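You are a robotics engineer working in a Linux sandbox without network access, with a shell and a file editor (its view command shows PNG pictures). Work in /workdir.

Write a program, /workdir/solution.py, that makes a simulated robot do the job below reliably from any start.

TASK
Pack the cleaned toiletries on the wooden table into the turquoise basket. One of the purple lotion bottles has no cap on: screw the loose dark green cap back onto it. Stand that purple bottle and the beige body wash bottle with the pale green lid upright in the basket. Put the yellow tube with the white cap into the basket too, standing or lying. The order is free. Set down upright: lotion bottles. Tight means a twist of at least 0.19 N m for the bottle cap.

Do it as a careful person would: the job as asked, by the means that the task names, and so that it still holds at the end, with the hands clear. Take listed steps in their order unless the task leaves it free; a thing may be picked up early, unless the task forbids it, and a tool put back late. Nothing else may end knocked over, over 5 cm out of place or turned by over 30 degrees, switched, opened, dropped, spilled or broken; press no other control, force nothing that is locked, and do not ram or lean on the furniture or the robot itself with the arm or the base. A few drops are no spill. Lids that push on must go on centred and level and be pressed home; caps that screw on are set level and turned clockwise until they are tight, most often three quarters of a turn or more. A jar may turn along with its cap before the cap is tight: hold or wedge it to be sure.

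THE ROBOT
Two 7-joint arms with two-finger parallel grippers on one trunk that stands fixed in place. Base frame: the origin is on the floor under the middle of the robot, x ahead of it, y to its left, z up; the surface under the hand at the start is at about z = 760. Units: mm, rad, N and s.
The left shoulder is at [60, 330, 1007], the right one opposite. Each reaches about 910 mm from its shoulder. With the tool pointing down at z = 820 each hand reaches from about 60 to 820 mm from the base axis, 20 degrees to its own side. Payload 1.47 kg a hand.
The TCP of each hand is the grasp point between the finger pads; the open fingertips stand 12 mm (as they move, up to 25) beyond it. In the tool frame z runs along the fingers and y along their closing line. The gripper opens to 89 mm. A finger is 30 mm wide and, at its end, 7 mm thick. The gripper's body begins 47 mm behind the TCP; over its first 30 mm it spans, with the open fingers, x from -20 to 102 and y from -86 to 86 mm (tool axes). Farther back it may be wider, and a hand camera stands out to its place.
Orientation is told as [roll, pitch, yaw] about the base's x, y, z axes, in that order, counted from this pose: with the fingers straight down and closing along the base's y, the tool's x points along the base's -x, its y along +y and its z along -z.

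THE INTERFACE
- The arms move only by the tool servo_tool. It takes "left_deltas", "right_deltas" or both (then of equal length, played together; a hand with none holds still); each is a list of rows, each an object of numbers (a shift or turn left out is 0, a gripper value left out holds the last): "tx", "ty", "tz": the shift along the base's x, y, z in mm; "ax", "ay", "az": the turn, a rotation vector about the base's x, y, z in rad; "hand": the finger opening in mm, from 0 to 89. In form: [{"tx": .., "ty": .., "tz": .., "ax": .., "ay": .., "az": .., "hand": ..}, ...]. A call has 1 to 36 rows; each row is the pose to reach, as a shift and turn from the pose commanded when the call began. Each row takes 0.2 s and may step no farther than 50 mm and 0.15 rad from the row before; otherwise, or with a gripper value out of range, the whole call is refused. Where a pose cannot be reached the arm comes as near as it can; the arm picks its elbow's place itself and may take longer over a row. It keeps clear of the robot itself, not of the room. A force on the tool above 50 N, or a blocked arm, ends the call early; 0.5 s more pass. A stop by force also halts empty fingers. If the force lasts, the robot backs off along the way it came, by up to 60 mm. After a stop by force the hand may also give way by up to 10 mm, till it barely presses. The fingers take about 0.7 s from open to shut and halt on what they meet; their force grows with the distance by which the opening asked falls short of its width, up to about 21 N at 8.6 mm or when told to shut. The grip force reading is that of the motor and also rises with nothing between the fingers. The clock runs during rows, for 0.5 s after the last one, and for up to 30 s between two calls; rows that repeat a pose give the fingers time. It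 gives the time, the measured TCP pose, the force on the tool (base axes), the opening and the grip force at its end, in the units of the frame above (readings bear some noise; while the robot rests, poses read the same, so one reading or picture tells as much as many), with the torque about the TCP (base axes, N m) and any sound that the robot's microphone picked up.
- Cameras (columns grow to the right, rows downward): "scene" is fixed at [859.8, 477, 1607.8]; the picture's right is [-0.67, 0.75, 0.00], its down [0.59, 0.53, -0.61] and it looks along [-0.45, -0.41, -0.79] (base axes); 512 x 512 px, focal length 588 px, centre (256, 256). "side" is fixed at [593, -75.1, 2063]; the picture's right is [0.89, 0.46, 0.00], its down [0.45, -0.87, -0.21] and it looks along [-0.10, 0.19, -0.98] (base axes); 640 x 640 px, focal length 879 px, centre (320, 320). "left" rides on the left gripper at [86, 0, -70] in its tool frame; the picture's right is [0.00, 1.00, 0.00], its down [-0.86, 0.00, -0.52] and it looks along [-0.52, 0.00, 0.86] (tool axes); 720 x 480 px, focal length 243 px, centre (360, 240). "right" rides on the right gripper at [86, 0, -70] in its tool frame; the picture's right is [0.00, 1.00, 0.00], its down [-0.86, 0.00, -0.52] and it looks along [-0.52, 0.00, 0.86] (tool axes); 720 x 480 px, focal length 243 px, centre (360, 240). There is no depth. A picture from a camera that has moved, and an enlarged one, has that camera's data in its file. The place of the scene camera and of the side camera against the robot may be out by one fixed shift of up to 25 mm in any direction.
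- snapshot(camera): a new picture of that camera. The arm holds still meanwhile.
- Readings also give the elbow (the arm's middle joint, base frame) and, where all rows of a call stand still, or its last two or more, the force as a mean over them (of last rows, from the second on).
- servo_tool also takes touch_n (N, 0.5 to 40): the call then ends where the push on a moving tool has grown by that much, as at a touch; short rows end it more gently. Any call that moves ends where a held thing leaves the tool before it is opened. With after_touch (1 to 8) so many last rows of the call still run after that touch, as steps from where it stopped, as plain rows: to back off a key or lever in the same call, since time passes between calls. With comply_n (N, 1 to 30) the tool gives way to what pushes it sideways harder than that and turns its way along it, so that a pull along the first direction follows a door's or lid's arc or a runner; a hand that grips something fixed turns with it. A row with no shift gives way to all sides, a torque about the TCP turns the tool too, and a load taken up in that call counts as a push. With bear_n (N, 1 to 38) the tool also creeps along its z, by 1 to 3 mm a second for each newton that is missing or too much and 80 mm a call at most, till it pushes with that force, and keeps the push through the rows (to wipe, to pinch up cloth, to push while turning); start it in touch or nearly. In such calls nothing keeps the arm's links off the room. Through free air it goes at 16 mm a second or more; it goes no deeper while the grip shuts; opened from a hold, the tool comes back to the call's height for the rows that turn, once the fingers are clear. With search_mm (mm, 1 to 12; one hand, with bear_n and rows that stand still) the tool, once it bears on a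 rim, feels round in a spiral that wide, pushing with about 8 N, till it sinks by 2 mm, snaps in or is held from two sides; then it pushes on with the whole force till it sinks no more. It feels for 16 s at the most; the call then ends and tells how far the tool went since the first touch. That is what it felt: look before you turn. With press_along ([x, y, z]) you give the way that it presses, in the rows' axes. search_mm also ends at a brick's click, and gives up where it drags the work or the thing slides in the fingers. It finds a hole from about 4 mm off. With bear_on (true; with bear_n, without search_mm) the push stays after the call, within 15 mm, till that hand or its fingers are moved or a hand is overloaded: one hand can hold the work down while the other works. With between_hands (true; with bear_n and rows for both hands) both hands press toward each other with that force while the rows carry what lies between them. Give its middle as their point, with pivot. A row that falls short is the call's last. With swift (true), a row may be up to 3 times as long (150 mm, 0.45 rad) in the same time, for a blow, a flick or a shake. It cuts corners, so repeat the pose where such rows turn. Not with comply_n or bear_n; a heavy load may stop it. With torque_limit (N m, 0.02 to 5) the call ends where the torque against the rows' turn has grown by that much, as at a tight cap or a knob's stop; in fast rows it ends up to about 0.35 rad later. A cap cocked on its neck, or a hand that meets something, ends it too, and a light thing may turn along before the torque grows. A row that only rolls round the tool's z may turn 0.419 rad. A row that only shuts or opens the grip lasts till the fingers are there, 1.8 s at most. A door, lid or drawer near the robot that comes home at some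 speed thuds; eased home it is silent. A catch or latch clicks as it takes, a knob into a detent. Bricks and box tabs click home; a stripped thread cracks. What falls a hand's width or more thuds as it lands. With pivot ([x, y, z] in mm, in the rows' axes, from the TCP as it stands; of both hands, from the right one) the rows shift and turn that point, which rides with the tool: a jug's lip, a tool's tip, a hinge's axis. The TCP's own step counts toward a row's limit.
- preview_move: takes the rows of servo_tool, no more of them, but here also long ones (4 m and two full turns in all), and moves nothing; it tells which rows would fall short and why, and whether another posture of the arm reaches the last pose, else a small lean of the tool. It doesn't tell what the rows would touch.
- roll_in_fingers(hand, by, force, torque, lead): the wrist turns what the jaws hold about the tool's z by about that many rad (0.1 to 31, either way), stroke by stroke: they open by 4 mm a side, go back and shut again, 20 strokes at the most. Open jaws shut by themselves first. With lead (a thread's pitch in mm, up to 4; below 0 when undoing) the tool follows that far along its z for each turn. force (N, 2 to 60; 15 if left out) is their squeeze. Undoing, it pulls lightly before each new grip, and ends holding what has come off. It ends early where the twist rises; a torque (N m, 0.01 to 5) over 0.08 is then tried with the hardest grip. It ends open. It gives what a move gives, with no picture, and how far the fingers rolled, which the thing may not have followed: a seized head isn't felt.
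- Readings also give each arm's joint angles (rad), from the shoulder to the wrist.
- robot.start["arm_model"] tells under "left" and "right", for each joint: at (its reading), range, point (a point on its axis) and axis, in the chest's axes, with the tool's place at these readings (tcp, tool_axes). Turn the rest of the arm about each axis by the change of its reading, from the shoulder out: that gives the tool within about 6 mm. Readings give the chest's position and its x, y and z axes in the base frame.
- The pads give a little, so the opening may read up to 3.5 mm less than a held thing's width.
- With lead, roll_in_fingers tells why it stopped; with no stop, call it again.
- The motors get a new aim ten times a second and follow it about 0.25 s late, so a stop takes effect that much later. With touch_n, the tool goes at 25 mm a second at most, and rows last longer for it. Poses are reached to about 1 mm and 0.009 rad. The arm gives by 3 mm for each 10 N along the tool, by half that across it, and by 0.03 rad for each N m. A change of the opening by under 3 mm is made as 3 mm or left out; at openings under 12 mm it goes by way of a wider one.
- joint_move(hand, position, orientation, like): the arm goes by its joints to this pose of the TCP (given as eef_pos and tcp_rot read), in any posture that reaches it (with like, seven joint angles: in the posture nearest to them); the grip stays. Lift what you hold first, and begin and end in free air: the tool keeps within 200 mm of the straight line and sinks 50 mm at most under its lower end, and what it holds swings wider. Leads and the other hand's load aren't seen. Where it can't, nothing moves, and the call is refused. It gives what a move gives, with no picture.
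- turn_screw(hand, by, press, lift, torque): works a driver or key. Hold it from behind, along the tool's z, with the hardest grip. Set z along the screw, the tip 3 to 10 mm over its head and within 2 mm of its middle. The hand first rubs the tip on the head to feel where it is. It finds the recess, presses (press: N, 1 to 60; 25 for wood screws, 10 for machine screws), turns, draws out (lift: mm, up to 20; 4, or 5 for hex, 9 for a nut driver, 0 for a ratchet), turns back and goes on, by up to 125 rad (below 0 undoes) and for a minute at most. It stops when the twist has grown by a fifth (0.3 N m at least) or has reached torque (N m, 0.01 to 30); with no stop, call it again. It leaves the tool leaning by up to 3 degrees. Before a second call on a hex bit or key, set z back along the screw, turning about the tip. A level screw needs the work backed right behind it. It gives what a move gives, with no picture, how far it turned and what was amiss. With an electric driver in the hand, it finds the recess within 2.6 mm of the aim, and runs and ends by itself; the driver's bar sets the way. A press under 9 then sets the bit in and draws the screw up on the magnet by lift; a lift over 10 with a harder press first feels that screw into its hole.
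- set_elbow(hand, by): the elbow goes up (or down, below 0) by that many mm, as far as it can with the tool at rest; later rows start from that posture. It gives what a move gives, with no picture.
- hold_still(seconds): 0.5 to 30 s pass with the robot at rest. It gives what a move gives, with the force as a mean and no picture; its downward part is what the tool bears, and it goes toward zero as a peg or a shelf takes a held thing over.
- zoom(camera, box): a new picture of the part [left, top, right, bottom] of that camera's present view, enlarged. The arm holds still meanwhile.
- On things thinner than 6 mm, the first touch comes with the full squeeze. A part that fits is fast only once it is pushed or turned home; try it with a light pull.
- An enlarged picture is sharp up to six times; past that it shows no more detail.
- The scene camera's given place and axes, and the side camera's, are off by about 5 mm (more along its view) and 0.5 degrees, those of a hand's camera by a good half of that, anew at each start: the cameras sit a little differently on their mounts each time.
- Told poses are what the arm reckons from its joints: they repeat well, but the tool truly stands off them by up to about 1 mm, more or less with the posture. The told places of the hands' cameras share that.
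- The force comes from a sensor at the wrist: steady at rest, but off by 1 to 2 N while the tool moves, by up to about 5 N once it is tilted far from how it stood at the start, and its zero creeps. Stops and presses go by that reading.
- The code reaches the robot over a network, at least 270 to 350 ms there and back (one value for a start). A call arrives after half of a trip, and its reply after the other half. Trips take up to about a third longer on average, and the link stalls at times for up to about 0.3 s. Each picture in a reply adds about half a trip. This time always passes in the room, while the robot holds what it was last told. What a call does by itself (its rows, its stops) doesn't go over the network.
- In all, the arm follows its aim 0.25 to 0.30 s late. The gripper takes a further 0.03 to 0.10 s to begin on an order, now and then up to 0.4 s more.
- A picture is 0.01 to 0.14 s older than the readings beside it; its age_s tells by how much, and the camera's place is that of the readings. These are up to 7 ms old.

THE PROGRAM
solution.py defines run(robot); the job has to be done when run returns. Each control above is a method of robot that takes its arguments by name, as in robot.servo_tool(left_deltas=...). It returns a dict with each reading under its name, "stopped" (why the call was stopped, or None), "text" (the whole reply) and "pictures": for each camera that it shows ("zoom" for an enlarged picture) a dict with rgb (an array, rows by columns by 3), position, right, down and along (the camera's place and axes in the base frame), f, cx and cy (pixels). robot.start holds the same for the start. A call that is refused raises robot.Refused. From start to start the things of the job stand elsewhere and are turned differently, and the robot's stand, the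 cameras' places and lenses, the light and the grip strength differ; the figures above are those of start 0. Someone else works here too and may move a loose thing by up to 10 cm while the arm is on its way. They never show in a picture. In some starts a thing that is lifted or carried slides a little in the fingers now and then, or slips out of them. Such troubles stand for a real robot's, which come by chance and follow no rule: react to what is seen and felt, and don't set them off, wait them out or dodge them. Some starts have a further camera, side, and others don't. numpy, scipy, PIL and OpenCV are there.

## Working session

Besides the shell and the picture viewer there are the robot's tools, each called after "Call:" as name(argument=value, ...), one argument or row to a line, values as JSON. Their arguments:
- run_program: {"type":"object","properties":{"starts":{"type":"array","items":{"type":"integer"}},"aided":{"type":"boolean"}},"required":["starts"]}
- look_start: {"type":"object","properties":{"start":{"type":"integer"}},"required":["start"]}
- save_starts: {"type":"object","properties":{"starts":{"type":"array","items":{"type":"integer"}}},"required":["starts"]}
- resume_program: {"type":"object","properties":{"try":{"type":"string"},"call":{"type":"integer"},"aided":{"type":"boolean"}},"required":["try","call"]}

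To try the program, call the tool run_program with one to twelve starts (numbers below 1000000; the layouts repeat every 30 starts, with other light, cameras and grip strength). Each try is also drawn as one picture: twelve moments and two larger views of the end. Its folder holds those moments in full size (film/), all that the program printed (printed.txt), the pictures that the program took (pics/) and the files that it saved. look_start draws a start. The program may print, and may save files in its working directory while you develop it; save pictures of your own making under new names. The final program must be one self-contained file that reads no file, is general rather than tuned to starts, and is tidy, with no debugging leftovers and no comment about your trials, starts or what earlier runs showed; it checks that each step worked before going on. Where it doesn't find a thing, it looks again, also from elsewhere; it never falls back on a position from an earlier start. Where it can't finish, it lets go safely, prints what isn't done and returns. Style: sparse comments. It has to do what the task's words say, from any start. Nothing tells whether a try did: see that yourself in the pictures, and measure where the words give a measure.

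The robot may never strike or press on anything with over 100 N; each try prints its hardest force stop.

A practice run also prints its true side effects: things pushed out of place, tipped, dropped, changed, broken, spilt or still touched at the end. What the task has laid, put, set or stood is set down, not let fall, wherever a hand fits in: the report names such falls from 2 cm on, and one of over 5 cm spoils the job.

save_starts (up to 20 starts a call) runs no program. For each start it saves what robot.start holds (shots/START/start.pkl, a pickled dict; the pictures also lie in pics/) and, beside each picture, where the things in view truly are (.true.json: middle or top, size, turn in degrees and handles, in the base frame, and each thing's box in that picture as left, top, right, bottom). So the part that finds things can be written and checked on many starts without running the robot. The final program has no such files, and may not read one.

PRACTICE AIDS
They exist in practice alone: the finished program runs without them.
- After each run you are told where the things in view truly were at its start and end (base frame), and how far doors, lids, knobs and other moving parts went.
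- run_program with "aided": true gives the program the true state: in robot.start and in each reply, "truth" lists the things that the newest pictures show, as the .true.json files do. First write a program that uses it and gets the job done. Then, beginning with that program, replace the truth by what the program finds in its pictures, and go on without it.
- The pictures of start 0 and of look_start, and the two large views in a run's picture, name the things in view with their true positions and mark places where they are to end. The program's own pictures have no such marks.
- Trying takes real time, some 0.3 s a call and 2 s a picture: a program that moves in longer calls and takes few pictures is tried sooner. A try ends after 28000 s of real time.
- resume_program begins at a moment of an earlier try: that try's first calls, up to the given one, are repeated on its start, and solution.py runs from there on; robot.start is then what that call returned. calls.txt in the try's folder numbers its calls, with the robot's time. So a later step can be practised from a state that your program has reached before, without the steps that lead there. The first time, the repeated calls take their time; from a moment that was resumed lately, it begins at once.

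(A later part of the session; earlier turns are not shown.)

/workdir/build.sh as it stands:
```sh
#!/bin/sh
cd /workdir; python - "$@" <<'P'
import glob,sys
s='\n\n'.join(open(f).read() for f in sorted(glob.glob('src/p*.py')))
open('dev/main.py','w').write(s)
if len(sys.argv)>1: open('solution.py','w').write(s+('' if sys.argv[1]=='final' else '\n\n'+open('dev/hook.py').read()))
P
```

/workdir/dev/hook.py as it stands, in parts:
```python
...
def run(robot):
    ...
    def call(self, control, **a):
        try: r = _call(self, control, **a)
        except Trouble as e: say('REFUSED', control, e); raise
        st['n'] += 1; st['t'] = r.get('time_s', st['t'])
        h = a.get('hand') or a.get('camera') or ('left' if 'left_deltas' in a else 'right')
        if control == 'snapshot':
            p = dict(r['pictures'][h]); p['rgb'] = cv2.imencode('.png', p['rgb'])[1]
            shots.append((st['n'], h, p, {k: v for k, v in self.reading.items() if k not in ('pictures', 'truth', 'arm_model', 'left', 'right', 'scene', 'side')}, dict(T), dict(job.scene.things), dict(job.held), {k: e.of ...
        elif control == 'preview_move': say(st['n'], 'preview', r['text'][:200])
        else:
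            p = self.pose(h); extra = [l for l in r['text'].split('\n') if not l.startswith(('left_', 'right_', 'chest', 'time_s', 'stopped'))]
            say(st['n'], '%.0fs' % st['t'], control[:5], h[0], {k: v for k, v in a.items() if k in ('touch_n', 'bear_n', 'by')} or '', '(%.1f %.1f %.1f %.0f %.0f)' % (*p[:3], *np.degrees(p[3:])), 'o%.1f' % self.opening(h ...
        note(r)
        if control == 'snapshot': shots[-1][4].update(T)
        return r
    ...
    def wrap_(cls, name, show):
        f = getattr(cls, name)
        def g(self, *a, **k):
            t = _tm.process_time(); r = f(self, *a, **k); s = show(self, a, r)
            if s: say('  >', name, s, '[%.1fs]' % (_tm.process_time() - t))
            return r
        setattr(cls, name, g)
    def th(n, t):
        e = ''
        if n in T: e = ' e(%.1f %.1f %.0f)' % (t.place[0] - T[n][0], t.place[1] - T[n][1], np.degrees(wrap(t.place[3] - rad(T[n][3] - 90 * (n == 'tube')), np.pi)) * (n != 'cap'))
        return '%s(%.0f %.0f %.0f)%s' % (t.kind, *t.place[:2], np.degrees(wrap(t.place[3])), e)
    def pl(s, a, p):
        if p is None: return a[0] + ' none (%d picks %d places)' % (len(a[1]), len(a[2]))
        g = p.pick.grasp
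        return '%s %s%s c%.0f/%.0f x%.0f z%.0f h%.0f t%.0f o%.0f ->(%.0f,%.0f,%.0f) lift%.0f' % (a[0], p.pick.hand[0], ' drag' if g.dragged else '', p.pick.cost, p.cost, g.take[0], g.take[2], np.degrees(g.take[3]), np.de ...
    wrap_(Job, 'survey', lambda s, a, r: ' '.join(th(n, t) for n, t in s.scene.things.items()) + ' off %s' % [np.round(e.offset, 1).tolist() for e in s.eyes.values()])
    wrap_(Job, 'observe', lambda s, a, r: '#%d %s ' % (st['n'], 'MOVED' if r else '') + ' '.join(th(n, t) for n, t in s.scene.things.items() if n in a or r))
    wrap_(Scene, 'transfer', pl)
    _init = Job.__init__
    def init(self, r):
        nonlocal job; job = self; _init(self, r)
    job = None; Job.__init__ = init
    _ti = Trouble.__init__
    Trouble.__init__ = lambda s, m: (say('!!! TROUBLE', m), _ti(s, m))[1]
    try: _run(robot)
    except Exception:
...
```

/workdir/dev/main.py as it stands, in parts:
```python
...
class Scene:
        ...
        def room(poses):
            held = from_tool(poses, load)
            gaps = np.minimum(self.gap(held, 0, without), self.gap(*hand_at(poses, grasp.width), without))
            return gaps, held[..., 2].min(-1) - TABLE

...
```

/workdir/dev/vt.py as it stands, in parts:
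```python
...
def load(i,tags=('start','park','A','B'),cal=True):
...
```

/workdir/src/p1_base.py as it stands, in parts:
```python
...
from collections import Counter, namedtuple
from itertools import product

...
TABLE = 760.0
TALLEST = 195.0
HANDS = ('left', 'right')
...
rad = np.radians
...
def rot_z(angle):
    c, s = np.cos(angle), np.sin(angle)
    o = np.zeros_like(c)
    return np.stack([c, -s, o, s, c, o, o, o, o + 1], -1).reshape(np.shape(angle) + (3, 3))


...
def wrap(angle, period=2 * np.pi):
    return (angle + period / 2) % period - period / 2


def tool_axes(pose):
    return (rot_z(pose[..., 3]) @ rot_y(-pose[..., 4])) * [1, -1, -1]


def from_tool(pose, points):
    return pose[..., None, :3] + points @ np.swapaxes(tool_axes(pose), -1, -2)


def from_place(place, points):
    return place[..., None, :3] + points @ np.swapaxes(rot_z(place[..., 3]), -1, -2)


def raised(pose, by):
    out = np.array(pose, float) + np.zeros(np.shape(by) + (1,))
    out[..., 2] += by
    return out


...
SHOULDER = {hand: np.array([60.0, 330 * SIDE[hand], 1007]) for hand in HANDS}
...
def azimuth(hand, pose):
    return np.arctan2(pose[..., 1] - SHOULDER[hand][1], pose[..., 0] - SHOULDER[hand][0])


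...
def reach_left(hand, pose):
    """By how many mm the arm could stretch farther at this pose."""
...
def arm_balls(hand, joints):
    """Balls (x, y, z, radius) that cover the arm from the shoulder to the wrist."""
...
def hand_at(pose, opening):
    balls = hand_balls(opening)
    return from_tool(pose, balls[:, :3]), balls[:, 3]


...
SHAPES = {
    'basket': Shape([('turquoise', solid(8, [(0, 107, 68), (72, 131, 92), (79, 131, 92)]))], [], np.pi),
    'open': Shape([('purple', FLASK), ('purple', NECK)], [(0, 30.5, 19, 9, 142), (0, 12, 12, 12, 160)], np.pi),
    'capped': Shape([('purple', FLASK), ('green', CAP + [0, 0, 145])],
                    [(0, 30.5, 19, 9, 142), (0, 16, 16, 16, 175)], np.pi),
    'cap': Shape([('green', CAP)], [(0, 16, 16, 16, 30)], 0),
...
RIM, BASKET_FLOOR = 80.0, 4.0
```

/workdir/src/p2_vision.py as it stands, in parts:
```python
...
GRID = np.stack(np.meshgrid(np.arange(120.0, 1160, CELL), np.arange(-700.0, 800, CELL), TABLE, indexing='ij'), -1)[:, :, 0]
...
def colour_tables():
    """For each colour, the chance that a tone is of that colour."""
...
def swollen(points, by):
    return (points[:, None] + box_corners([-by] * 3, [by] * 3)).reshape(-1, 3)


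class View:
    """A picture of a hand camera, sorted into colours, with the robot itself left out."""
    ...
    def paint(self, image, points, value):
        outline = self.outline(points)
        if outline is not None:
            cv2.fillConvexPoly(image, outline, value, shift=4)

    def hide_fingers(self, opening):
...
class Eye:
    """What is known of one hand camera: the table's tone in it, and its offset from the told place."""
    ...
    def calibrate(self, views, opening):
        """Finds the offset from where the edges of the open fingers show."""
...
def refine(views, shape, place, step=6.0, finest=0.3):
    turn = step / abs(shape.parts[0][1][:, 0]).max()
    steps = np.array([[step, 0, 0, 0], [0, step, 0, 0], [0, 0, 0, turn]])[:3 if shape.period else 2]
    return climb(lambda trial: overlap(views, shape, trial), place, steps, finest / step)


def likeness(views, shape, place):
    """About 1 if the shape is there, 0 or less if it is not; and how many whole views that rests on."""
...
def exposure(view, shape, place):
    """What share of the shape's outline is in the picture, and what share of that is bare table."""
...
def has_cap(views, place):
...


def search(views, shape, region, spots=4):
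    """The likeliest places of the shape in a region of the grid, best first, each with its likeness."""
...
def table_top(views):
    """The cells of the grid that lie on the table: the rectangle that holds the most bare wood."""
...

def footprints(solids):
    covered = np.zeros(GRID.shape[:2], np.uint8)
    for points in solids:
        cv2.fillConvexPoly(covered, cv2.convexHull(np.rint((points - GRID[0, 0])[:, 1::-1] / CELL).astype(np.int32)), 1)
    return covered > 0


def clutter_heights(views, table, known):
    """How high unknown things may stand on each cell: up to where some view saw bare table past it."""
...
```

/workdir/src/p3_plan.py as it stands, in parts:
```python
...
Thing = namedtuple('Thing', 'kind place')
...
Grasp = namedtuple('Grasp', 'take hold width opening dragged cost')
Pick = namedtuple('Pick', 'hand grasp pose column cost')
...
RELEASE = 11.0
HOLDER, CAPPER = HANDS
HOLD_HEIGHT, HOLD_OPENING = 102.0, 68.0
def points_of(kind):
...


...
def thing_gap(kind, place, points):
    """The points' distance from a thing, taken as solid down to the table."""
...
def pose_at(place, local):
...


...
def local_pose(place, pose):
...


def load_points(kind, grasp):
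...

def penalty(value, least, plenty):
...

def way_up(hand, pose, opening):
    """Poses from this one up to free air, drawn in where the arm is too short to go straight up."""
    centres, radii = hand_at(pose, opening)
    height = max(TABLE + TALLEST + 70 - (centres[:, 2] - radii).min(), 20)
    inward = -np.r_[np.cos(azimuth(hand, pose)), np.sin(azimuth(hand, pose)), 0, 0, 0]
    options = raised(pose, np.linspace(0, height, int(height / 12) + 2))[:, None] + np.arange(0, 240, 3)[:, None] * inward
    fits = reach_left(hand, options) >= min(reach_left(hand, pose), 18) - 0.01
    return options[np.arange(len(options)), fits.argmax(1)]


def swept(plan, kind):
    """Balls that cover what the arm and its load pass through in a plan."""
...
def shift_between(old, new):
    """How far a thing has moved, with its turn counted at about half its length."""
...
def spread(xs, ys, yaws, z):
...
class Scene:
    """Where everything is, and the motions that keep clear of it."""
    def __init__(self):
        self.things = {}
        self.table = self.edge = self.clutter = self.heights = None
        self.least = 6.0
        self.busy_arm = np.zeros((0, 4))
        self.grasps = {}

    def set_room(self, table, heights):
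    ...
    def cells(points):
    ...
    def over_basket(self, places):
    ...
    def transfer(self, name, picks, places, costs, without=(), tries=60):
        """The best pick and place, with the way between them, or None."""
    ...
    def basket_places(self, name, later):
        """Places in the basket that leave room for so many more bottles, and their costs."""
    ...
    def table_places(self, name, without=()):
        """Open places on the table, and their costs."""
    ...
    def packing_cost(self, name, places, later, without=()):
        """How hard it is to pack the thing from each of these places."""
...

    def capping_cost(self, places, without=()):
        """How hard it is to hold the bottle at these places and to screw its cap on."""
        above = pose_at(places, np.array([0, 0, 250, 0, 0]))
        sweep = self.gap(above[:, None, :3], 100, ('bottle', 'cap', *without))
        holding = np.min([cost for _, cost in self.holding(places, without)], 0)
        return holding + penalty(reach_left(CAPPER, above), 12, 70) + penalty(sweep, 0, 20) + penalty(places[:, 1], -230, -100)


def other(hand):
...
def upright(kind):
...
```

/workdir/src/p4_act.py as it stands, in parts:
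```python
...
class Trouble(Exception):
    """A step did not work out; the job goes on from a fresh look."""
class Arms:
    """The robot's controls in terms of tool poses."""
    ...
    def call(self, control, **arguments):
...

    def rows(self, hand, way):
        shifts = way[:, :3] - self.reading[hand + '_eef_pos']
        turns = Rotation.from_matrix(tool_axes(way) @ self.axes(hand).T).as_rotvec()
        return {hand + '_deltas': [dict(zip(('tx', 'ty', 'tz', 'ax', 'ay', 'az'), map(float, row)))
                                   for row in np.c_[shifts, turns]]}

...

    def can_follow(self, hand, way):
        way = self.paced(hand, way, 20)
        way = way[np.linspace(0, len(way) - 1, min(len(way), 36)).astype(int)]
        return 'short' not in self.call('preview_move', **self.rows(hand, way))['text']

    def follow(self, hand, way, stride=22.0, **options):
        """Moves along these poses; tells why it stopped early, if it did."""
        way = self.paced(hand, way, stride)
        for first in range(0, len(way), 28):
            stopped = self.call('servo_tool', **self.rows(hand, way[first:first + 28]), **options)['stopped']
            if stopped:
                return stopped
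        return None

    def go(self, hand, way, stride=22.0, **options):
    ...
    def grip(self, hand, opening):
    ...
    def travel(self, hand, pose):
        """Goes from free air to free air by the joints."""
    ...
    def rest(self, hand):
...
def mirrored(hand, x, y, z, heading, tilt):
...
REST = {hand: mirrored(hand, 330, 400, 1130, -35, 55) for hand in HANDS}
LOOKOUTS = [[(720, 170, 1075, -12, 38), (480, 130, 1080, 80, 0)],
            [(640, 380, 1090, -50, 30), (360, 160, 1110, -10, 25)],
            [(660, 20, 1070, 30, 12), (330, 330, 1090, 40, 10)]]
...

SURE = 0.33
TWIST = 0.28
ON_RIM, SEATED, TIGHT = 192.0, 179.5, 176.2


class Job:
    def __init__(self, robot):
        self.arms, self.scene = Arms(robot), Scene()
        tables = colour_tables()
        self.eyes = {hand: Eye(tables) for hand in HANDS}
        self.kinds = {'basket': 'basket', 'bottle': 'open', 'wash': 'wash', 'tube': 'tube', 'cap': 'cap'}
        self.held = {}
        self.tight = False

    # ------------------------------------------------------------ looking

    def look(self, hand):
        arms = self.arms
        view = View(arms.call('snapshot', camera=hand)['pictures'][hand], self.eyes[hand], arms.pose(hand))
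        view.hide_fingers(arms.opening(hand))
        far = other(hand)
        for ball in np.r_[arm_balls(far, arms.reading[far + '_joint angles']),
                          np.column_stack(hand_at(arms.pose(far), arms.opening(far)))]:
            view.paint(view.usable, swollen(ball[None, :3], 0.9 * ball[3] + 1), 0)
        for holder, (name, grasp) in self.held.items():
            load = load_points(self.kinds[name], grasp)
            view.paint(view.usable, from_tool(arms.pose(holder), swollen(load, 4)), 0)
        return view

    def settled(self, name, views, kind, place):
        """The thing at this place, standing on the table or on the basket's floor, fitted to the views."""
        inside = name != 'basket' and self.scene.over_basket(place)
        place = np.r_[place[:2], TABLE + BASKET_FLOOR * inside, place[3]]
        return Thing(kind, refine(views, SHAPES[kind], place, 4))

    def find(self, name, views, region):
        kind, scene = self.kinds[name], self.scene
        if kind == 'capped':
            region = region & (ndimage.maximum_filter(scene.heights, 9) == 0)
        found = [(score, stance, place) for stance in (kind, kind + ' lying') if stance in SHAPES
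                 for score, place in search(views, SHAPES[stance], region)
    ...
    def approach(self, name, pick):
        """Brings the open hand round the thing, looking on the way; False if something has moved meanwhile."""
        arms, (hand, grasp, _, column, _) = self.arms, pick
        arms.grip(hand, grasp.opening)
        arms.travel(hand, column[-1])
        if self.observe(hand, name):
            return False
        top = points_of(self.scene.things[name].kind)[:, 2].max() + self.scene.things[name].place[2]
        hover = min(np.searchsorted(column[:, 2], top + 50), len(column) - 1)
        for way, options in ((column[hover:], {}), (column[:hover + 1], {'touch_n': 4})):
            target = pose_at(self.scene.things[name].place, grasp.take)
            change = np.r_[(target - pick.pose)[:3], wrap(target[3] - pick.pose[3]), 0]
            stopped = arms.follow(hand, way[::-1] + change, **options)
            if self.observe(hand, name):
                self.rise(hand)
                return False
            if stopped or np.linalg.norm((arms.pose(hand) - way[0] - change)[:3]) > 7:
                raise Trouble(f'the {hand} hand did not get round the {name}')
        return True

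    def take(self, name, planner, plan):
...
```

```bash
cd /workdir && grep -h -B3 "bear_n" runs/008_start[013]/log.txt | grep -v "observe" | cut -c1-520 | sed -e 's/"right joints allow[^]]*\]",\?//' -e 's/ M \[[^]]*\]//'; cat > dev/room.py <<'E'
import sys,numpy as np,cv2
ims=[]
for r in sys.argv[1:]:
    d=np.load('/workdir/runs/%s/room.npz'%r); im=np.zeros(d['table'].shape+(3,),np.uint8); im[d['table']]=(60,90,130)
    h=d['heights']; im[h>0]=cv2.applyColorMap((h*1.3).astype(np.uint8),cv2.COLORMAP_JET)[h>0]; ims.append(im[::-1,::-1])
while len(ims)%3: ims.append(ims[0]*0)
cv2.imwrite('/workdir/view/a.png',np.vstack([np.hstack(ims[i:i+3]) for i in range(0,len(ims),3)]))
E
rm -f view/a.png; python dev/room.py 008_start0 008_start1 008_start3
```

```text
      T cap 477 -212 946 -100 1
85 186s servo r {'touch_n': 2.5} (479.8 -210.8 953.4 20 -0) o32.0 F [-0.7, -0.7, 0.3] stopped in row 11 (right hand): the force on the tool changed by as much as was asked; the commanded pose now  []
      T cap 478 -211 935 -100 0
86 191s servo r {'bear_n': 8} (481.0 -208.1 940.4 20 -1) o32.0 F [0.0, -0.4, 0.5] stopped in row 5 (right hand): it sank and bears again, or is held from two sides; the commanded pose is now t [ 'the right tool went since the first touch: [0.5, 2.3, -12.4]']
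--
      T cap 619 -48 948 -92 0
86 201s servo r {'touch_n': 2.5} (619.0 -48.2 939.5 59 0) o32.1 F [0.0, 0.4, 0.1] stopped in row 20 (right hand): the force on the tool changed by as much as was asked; the commanded pose now  []
      T cap 619 -49 923 -91 0
87 219s servo r {'bear_n': 8} (623.7 -44.0 939.9 59 -0) o32.1 F [-6.2, -1.5, 7.5]  [ 'the right tool went since the first touch: [4.3, 3.9, 0.4]']
--
      T cap 630 -181 947 -101 0
104 227s servo r {'touch_n': 2.5} (630.7 -180.2 939.7 19 -0) o31.9 F [0.0, -0.3, 0.3] stopped in row 19 (right hand): the force on the tool changed by as much as was asked; the commanded pose now  []
      T cap 630 -181 923 -101 0
105 244s servo r {'bear_n': 8} (631.1 -182.6 939.8 19 0) o31.9 F [-0.4, 2.9, 7.3]  [ 'the right tool went since the first touch: [0.1, -2.5, 0.2]']
```

View /workdir/view/a.png

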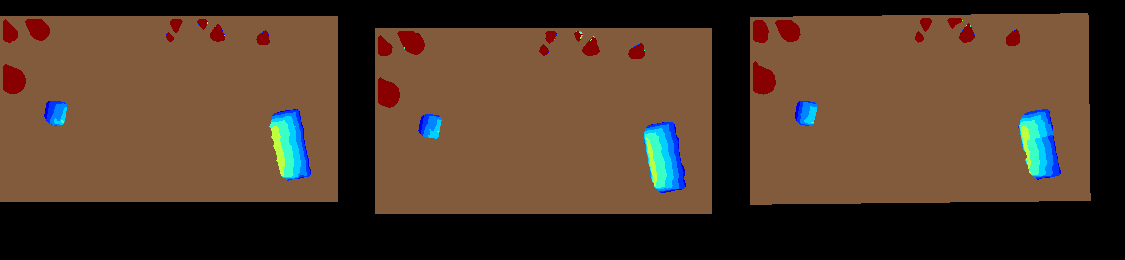

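```bash
cd /workdir && python - <<'E'
def sub(f,a,b):
    s=open(f).read(); assert s.count(a)==1,(f,a,s.count(a)); open(f,'w').write(s.replace(a,b))
def between(f,a,b,new):
    s=open(f).read(); i=s.index(a); j=s.index(b,i) if b else len(s); open(f,'w').write(s[:i]+new+s[j:])
P1,P3,P4='src/p1_base.py','src/p3_plan.py','src/p4_act.py'
between(P4,"    def can_follow(","    def follow(","")
sub(P3,'''    def capping_cost(''','''    def hold(self, place):
        """The best side grip on the bottle at this place, or None."""
        for poses, (cost,) in sorted(self.holding(place[None]), key=lambda option: option[1][0]):
            column = self.column(HOLDER, poses[0], HOLD_OPENING, ('bottle',)) if np.isfinite(cost) else None
            if column is not None:
                local = local_pose(place, poses[0])
                return Pick(HOLDER, Grasp(local, local, 38, HOLD_OPENING, False, 0), poses[0], column, cost)
        return None

    def stations(self, without=()):
        """Places on the table for capping the bottle, and their costs."""
        places, costs = self.table_places('bottle', without)
        costs = costs + 2 * self.capping_cost(places, without)
        best = [k for k in np.argsort(costs)[:40] if np.isfinite(costs[k]) and (without or self.hold(places[k]))]
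        return places[best], costs[best]

    def capping_cost(''')
between(P4,"SURE = 0.33",None,'''SURE = 0.33
TWIST = 0.28
CAP_ABOVE, CAP_SEATED = 172.0, 147.5


class Job:
    def __init__(self, robot):
        self.arms, self.scene = Arms(robot), Scene()
        tables = colour_tables()
        self.eyes = {hand: Eye(tables) for hand in HANDS}
        self.kinds = {'basket': 'basket', 'bottle': 'open', 'wash': 'wash', 'tube': 'tube', 'cap': 'cap'}
        self.strange = None
        self.held = {}
        self.tight = False

    # ------------------------------------------------------------ looking

    def look(self, hand):
        arms = self.arms
        view = View(arms.call('snapshot', camera=hand)['pictures'][hand], self.eyes[hand], arms.pose(hand))
        view.hide_fingers(arms.opening(hand))
        for ball in arms.balls(other(hand)):
            view.paint(view.usable, swollen(ball[None, :3], 0.9 * ball[3] + 1), 0)
        for holder, (name, grasp) in self.held.items():
            load = load_points(self.kinds[name], grasp)
            view.paint(view.usable, from_tool(arms.pose(holder), swollen(load, 4)), 0)
        return view

    def settled(self, name, views, kind, place):
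        """The thing at this place, standing on the table or on the basket's floor, fitted to the views."""
        inside = name != 'basket' and self.scene.over_basket(place)
        place = np.r_[place[:2], TABLE + BASKET_FLOOR * inside, place[3]]
        return Thing(kind, refine(views, SHAPES[kind], place, 4))

    def find(self, name, views, region):
        """The thing, standing or lying, in this region; what else stood on the table at first is not taken for it."""
        kind = self.kinds[name]
        strange = np.zeros_like(region) if self.strange is None else self.strange
        found = [(score, stance, place) for stance in (kind, kind + ' lying') if stance in SHAPES
                 for score, place in search(views, SHAPES[stance], region & ~strange)
                 if score > SURE and not strange[Scene.cells(place)] and not (stance == 'open' and has_cap(views, place))]
        return self.settled(name, views, *max(found, key=lambda item: item[0])[1:]) if found else None

    def survey(self):
        """Finds every thing afresh, from more places as long as one is missing."""
        scene, views, before = self.scene, [], self.scene.things
        for hand in HANDS:
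            self.arms.rest(hand)
            self.arms.grip(hand, 89)
        for lookouts in LOOKOUTS:
            for hand in HANDS:
                for pose in [mirrored(hand, *lookout) for lookout in lookouts] + [REST[hand]]:
                    self.arms.travel(hand, pose)
                    views.append(self.look(hand))
                self.eyes[hand].calibrate([view for view in views if view.eye is self.eyes[hand]], self.arms.opening(hand))
            table, scene.things = table_top(views), {}
            for name in self.kinds:
                thing = name in before and self.find(name, views, table & around(before[name].place, 170))
                thing = thing or self.find(name, views, table)
                if thing:
                    scene.things[name] = thing
            if len(scene.things) == len(self.kinds):
                break
        known = [from_place(thing.place, points_of(thing.kind)) for thing in scene.things.values()]
        scene.set_room(table, clutter_heights(views, table, known))
        if self.strange is None and len(scene.things) == len(self.kinds):
            self.strange = ndimage.maximum_filter(scene.heights > 100, 13) | ~ndimage.binary_erosion(table, iterations=3)

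    def observe(self, hand, *watched):
        """Takes a picture and brings the things in it up to date; tells whether any has moved."""
        view, scene, moved = self.look(hand), self.scene, False
        for name, old in list(scene.things.items()):
            if name in [held for held, _ in self.held.values()]:
                continue
            shape = SHAPES[old.kind]
            seen, bare = exposure(view, shape, old.place)
            if seen < 0.4 or (name not in watched and bare < 0.25):
                continue
            new = self.settled(name, [view], *old)
            if likeness([view], shape, new.place)[0] < SURE or exposure(view, shape, new.place)[1] > 0.2:
                if bare < 0.25:
                    continue
                new = self.find(name, [view], scene.table & around(old.place, 170))
                if not new:
                    raise Trouble(f'the {name} is not where it was')
            distance = np.linalg.norm(view.told - old.place[:3])
            changed = new.kind != old.kind or shift_between(old, new) > max(6, distance / 55)
            if changed or distance < 450:
                scene.things[name] = new
            moved |= changed
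        return moved

    def inspect(self):
        """Looks into the basket from above to see that all stands there as it should."""
        scene, views = self.scene, []
        basket = scene.things['basket'].place
        hand = min(HANDS, key=lambda hand: np.linalg.norm(basket[:3] - SHOULDER[hand]))
        self.arms.rest(other(hand))
        outward = azimuth(hand, basket)
        for aside in (-70, 70):
            pose = np.r_[basket[:3] + rot_z(outward) @ [-110, aside, 300], outward, rad(25)]
            self.arms.travel(hand, way_up(hand, pose, 89)[-1])
            self.arms.grip(hand, 89)
            views.append(self.look(hand))
        for name in self.kinds:
            thing = self.find(name, views, around(basket, 120))
            if not thing:
                raise Trouble(f'the {name} was not seen where it belongs')
            scene.things[name] = thing
        self.arms.rest(hand)

    # ------------------------------------------------------------ taking and putting

    def rise(self, hand):
        pose, opening = self.arms.pose(hand), self.arms.opening(hand)
        if height_needed(pose, opening) > 20:
            self.arms.follow(hand, way_up(hand, pose, opening))

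    def approach(self, name, pick, watcher=None):
        """Brings the open hand round the thing, looking on the way; False if something has moved meanwhile."""
        arms, (hand, grasp, _, column, _) = self.arms, pick
        arms.grip(hand, grasp.opening)
        arms.travel(hand, column[-1])
        if self.observe(watcher or hand, name):
            return False
        top = points_of(self.scene.things[name].kind)[:, 2].max() + self.scene.things[name].place[2]
        hover = min(np.searchsorted(column[:, 2], top + 50), len(column) - 1)
        for way, options in ((column[hover:], {}), (column[:hover + 1], {'touch_n': 4})):
            target = pose_at(self.scene.things[name].place, grasp.take)
            change = np.r_[(target - pick.pose)[:3], wrap(target[3] - pick.pose[3]), 0]
            stopped = arms.follow(hand, way[::-1] + change, **options)
            if self.observe(watcher or hand, name):
                self.rise(hand)
                return False
            if stopped or np.linalg.norm((arms.pose(hand) - way[0] - change)[:3]) > 7:
                raise Trouble(f'the {hand} hand did not get round the {name}')
        return True

    def shut_on(self, name, hand, grasp):
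        if abs(self.arms.grip(hand, 0) - grasp.width) > 8:
            self.arms.grip(hand, grasp.opening)
            raise Trouble(f'the fingers did not shut on the {name} as they should')

    def take(self, name, planner, plan):
        """Grips the thing; gives the plan that holds by then, or None if none is left."""
        for _ in range(4):
            if not len(self.scene.busy_arm):
                self.arms.rest(other(plan.pick.hand))
            if self.approach(name, plan.pick):
                self.shut_on(name, *plan.pick[:2])
                self.held[plan.pick.hand] = name, plan.pick.grasp
                return plan
            plan = planner()
            if not plan:
                return None
        raise Trouble(f'the {name} keeps moving')

    def carry(self, hand, way, stride=18.0, **options):
        """Moves with the load; tells whether the move was stopped."""
        stopped = self.arms.follow(hand, way, stride, **options)
        name, grasp = self.held[hand]
        if self.arms.opening(hand) < grasp.width - 14 or 'leave' in (stopped or '') or 'left the' in (stopped or ''):
            del self.held[hand]
            raise Trouble(f'the {name} slipped out of the fingers')
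        return stopped

    def carry_along(self, hand, path):
        start = self.arms.pose(hand)
        if self.carry(hand, np.r_[start[:2], path[0, 2], start[3:]], 10) or self.carry(hand, path[1:]):
            raise Trouble(f'the {self.held[hand][0]} met something on the way')

    def holding(self, hand):
        return Pick(hand, self.held[hand][1], self.arms.pose(hand), None, 0.0)

    def set_down(self, hand, place):
        """Lowers the load until it stands, and lets go."""
        name, grasp = self.held[hand]
        end = pose_at(place, grasp.hold)
        if not self.carry(hand, raised(end, min(7, self.arms.pose(hand)[2] - end[2])), 5, touch_n=4):
            self.carry(hand, raised(end, -8), 1.5, touch_n=2.5)
        if self.arms.pose(hand)[2] > end[2] + 22:
            self.carry(hand, raised(self.arms.pose(hand), 25))
            raise Trouble(f'something is in the way under the {name}')
        self.arms.grip(hand, min(self.arms.opening(hand) + RELEASE + 1, 89))
        del self.held[hand]
        self.scene.things[name] = Thing(self.kinds[name], place)

    def deliver(self, name, plan, places):
        hand = plan.pick.hand
        for _ in range(4):
            self.carry_along(hand, plan.path)
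            if not self.observe(hand, 'basket'):
                break
            plan = self.scene.transfer(name, [self.holding(hand)], *places())
            if not plan:
                raise Trouble(f'no place is left for the {name}')
        else:
            raise Trouble('things keep moving')
        self.set_down(hand, plan.place)
        self.arms.follow(hand, plan.retreat[1:], 12)
        self.observe(hand, name)

    def move(self, name, places, firm=False):
        """Takes a thing to the best of the places that places() gives; False if there is no way."""
        def planner():
            picks = [pick for pick in self.scene.picks(name) if not (firm and pick.grasp.dragged)]
            return self.scene.transfer(name, picks, *places()) if picks else None

        plan = planner()
        if not plan:
            return False
        plan = self.take(name, planner, plan)
        if plan:
            self.deliver(name, plan, places)
        return True

    def put_away(self, hand):
        name, scene = self.held[hand][0], self.scene
        for scene.least in (6.0, 2.5):
            plan = scene.transfer(name, [self.holding(hand)], *scene.table_places(name))
            if plan:
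                return self.deliver(name, plan, lambda: scene.table_places(name))
        self.carry(hand, raised(self.arms.pose(hand), -300), 5, touch_n=3)
        del self.held[hand]

    def let_go(self):
        """Sets down what is still held and takes the hands up."""
        for hand in (CAPPER, HOLDER):
            if hand in self.held:
                self.put_away(hand)
            if self.arms.reading[hand + '_grasp_force'] > 5:
                self.arms.grip(hand, min(self.arms.opening(hand) + 24, 89))
            self.rise(hand)
            if len(self.scene.busy_arm):
                self.arms.rest(hand)
        self.scene.busy_arm = ()

    # ------------------------------------------------------------ packing

    def packed(self, name):
        thing = self.scene.things.get(name)
        return bool(thing) and thing.kind == self.kinds[name] and self.scene.over_basket(thing.place)

    def clear_way(self, name, planner):
        """Moves aside a thing of the job that blocks what planner(without) would do."""
        scene = self.scene
        loose = [n for n in scene.things if n not in (name, 'basket') and not self.packed(n)]
        for without in [(n,) for n in loose] + [tuple(loose)] * (len(loose) > 1):
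            plan = planner(without)
            if not plan:
                continue
            centres, radii = swept(plan, self.kinds[name])
            for blocker in without:
                kind, place = scene.things[blocker]

                def aside():
                    places, costs = scene.table_places(blocker)
                    gaps = (thing_gap(upright(kind), places, centres) - radii).min(-1)
                    return places, costs + penalty(gaps, 20, 50) + np.minimum(self.onward_cost(blocker, places), 30) / 2

                if (thing_gap(kind, place, centres) - radii).min() < 20 and self.move(blocker, aside):
                    return True
        return False

    def still_to_pack(self, name):
        return sum(n != name and not self.packed(n) for n in ('wash', 'bottle'))

    def onward_cost(self, name, places, without=()):
        """How hard the thing's next step would be from these places."""
        if name == 'cap':
            above = pose_at(places, np.array([0, 0, 250, 0, 0]))
            return penalty(reach_left(CAPPER, above), 20, 90) + penalty(-places[:, 1], 30, 200)
        if name == 'bottle' and not self.tight:
            return self.scene.capping_cost(places, without)
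        return self.scene.packing_cost(name, places, self.still_to_pack(name), without)

    def staging(self, name, without=()):
        places, costs = self.scene.table_places(name, without)
        here = self.scene.things[name]
        same = (np.hypot(*(places - here.place)[:, :2].T) < 35) & (abs(wrap(places[:, 3] - here.place[3])) < 0.3)
        return places, costs + self.onward_cost(name, places, without) + np.where(same & (here.kind == self.kinds[name]), np.inf, 0)

    def restage(self, name):
        """Moves the thing to where its next step is easier, or moves aside what keeps it from that."""
        def unblocked(without):
            picks = self.scene.picks(name, without)
            return picks and self.scene.transfer(name, picks, *self.staging(name, without), without)

        return self.move(name, lambda: self.staging(name)) or self.clear_way(name, unblocked)

    def pack(self, name):
        """One step toward having the thing in the basket: straight in, or by way of the table."""
        scene = self.scene
        for scene.least in (6.0, 2.5):
            if self.move(name, lambda: scene.basket_places(name, self.still_to_pack(name)), firm=True) or self.restage(name):
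                return
        raise Trouble(f'found no way to pack the {name}')

    # ------------------------------------------------------------ capping

    def cap(self):
        """One step toward a tight cap: making room for both hands, or screwing it on."""
        scene = self.scene
        bottle = scene.things['bottle']
        for scene.least in (6.0, 2.5):
            if not scene.picks('cap', hands=[CAPPER]):
                if self.restage('cap'):
                    return
                continue
            here = scene.capping_cost(bottle.place[None])[0] if bottle.kind == 'open' and scene.hold(bottle.place) else np.inf
            best = scene.stations()[1].min(initial=np.inf) / 2
            if here > best + 3 and self.move('bottle', scene.stations):
                return
            if np.isfinite(here):
                return self.screw()
            if self.restage('bottle' if np.isfinite(best) else 'cap'):
                return
        raise Trouble('found no way to cap the bottle')

    def steady_bottle(self):
        """Takes hold of the bottle from the side; False if something has moved meanwhile."""
        arms, scene = self.arms, self.scene
        pick = scene.hold(scene.things['bottle'].place)
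        arms.rest(CAPPER)
        if not self.approach('bottle', pick, watcher=CAPPER):
            return False
        self.shut_on('bottle', HOLDER, pick.grasp)
        scene.busy_arm = arms.balls(HOLDER)
        pose, place = arms.pose(HOLDER), scene.things['bottle'].place
        across = tool_axes(pose)[:, 1]
        scene.things['bottle'] = Thing('open', np.r_[place[:3] + across * ((pose - place[:3, None].T.sum(0).tolist().__class__(np.r_[place[:3], 0, 0]))[:3] @ across), place[3]])
        return True

    def screw(self):
        arms, scene = self.arms, self.scene
        if not self.steady_bottle():
            return
        neck = scene.things['bottle'].place

        def planner():
            places = spread(neck[0], neck[1], rad(np.arange(0, 360, 30)), TABLE + CAP_ABOVE)
            return scene.transfer('cap', scene.picks('cap', hands=[CAPPER]), places, np.zeros(len(places)))

        plan = planner()
        plan = plan and self.take('cap', planner, plan)
        if not plan:
            raise Trouble('the cap cannot be taken while the bottle is held')
        seat = np.r_[neck[:2], arms.pose(CAPPER)[2] + CAP_SEATED, plan.path[-1, 3:]]
        self.carry_along(CAPPER, plan.path)
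        self.seat_cap(seat)
        self.tighten()
        self.kinds['bottle'], self.tight = 'capped', True
        del self.kinds['cap'], scene.things['cap']
        scene.things['bottle'] = Thing('capped', np.r_[arms.pose(CAPPER)[:2], neck[2:]])
        self.let_go()

    def seat_cap(self, seat):
        """Lowers the cap onto the neck, feeling round if it lands on the rim."""
        arms = self.arms
        along = np.r_[rot_z(arms.pose(HOLDER)[3])[:, 0], 0, 0]
        for aside in (0, 5, -5):
            self.carry(CAPPER, raised(seat + aside * along, 24), 10, touch_n=4)
            self.carry(CAPPER, raised(seat + aside * along, -5), 1.5, touch_n=2.5)
            if arms.pose(CAPPER)[2] > seat[2] + 3:
                reply = arms.call('servo_tool', **{CAPPER + '_deltas': [{}] * 5}, bear_n=8, search_mm=5)
                if not reply['stopped'] or arms.pose(CAPPER)[2] > seat[2] + 7:
                    self.carry(CAPPER, np.r_[arms.pose(CAPPER)[:2], seat[2] + 24, seat[3:]], 10)
                    continue
            return
        raise Trouble('the cap did not go onto the neck')

    def roll(self, by):
        """Turns the cap; gives how far the fingers rolled, and whether the twist asked for was reached."""
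        reply = self.arms.call('roll_in_fingers', hand=CAPPER, by=by, force=20, torque=TWIST, lead=3 * np.sign(by))
        rolled = re.search(r'rolled: *-?([\\d.]+)', reply['text'])
        return float(rolled.group(1)) if rolled else 0.0, 'torque' in (reply['stopped'] or '')

    def tighten(self):
        """Screws the cap tight; one that jams early or never grips is taken off again."""
        rolled, firm = self.roll(14.0)
        if firm and rolled > 3.5:
            del self.held[CAPPER]
            return
        self.roll(-rolled - 4)
        self.arms.grip(CAPPER, 0)
        self.carry(CAPPER, raised(self.arms.pose(CAPPER), 30), 5, touch_n=8)
        raise Trouble('the cap did not screw on')

    # ------------------------------------------------------------ the whole

    def left_to_do(self):
        done = {'tube': self.packed('tube'), 'wash': self.packed('wash'), 'cap': self.tight, 'bottle': self.packed('bottle')}
        return [step for step in done if not done[step]]

    def next_step(self, tries):
        needs = {'cap': {'cap', 'bottle'}}
        steps = [step for step in self.left_to_do() if tries[step] < 9 and (step != 'bottle' or self.tight)
                 and needs.get(step, {step, 'basket'}) <= set(self.scene.things)]
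        return min(steps, key=lambda step: tries[step] // 3, default=None)

    def work(self):
        tries, lost = Counter(), True
        for _ in range(45):
            try:
                fresh = lost
                if lost:
                    self.let_go()
                    self.survey()
                    lost = False
                step = self.next_step(tries)
                if step:
                    tries[step] += 1
                    self.cap() if step == 'cap' else self.pack(step)
                elif fresh:
                    return
                elif self.left_to_do():
                    lost = True
                else:
                    self.inspect()
                    if not self.left_to_do():
                        return
            except Trouble as trouble:
                print('Looking again:', trouble)
                lost = True
        with suppress(Trouble):
            self.let_go()


def run(robot):
    job = Job(robot)
    job.work()
    left = job.left_to_do()
    print('Not done: ' + ', '.join(left) if left else 'All is packed, and the cap is tight.')
''')
between(P4,"        across = tool_axes(pose)[:, 1]\n","        return True\n","""        across = tool_axes(pose)[:, 1]
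        scene.things['bottle'] = Thing('open', place + np.r_[across * ((pose[:3] - place[:3]) @ across), 0])
""")
sub(P4,"    def rows(self, hand, way):","""    def balls(self, hand):
        return np.r_[arm_balls(hand, self.reading[hand + '_joint angles']),
                     np.column_stack(hand_at(self.pose(hand), self.opening(hand)))]

    def rows(self, hand, way):""")
sub(P1,"from itertools import product","from contextlib import suppress\nfrom itertools import product")
sub(P3,"self.busy_arm = np.zeros((0, 4))","self.busy_arm = ()")
sub(P3,'''def way_up(hand, pose, opening):
    """Poses from this one up to free air, drawn in where the arm is too short to go straight up."""
    centres, radii = hand_at(pose, opening)
    height = max(TABLE + TALLEST + 70 - (centres[:, 2] - radii).min(), 20)
''','''def height_needed(pose, opening):
    centres, radii = hand_at(pose, opening)
    return TABLE + TALLEST + 70 - (centres[:, 2] - radii).min()


def way_up(hand, pose, opening):
    """Poses from this one up to free air, drawn in where the arm is too short to go straight up."""
    height = max(height_needed(pose, opening), 20)
''')
sub('src/p2_vision.py',"def footprints(solids):",'''def around(place, radius):
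    return np.hypot(GRID[..., 0] - place[0], GRID[..., 1] - place[1]) < radius


def footprints(solids):''')
sub('dev/hook.py',"if not l.startswith(('left_', 'right_', 'chest', 'time_s', 'stopped'))]","if not l.startswith(('left_', 'right_', 'chest', 'time_s', 'stopped')) and 'joints allow' not in l]")
sub('dev/hook.py',"(r['stopped'] or '')[:110].replace('the force on the tool changed by as much as was asked; the commanded pose now lies on the row', 'TOUCH')","('TOUCH' if 'changed by as much' in (r['stopped'] or '') else (r['stopped'] or '')[:200])")
sub('dev/hook.py',"    wrap_(Scene, 'transfer', pl)","    wrap_(Job, 'inspect', lambda s, a, r: ' '.join(th(n, t) for n, t in s.scene.things.items()))\n    wrap_(Scene, 'transfer', pl)")
E
./build.sh dev; python -c "import solution"
```

```text
(no output)
```

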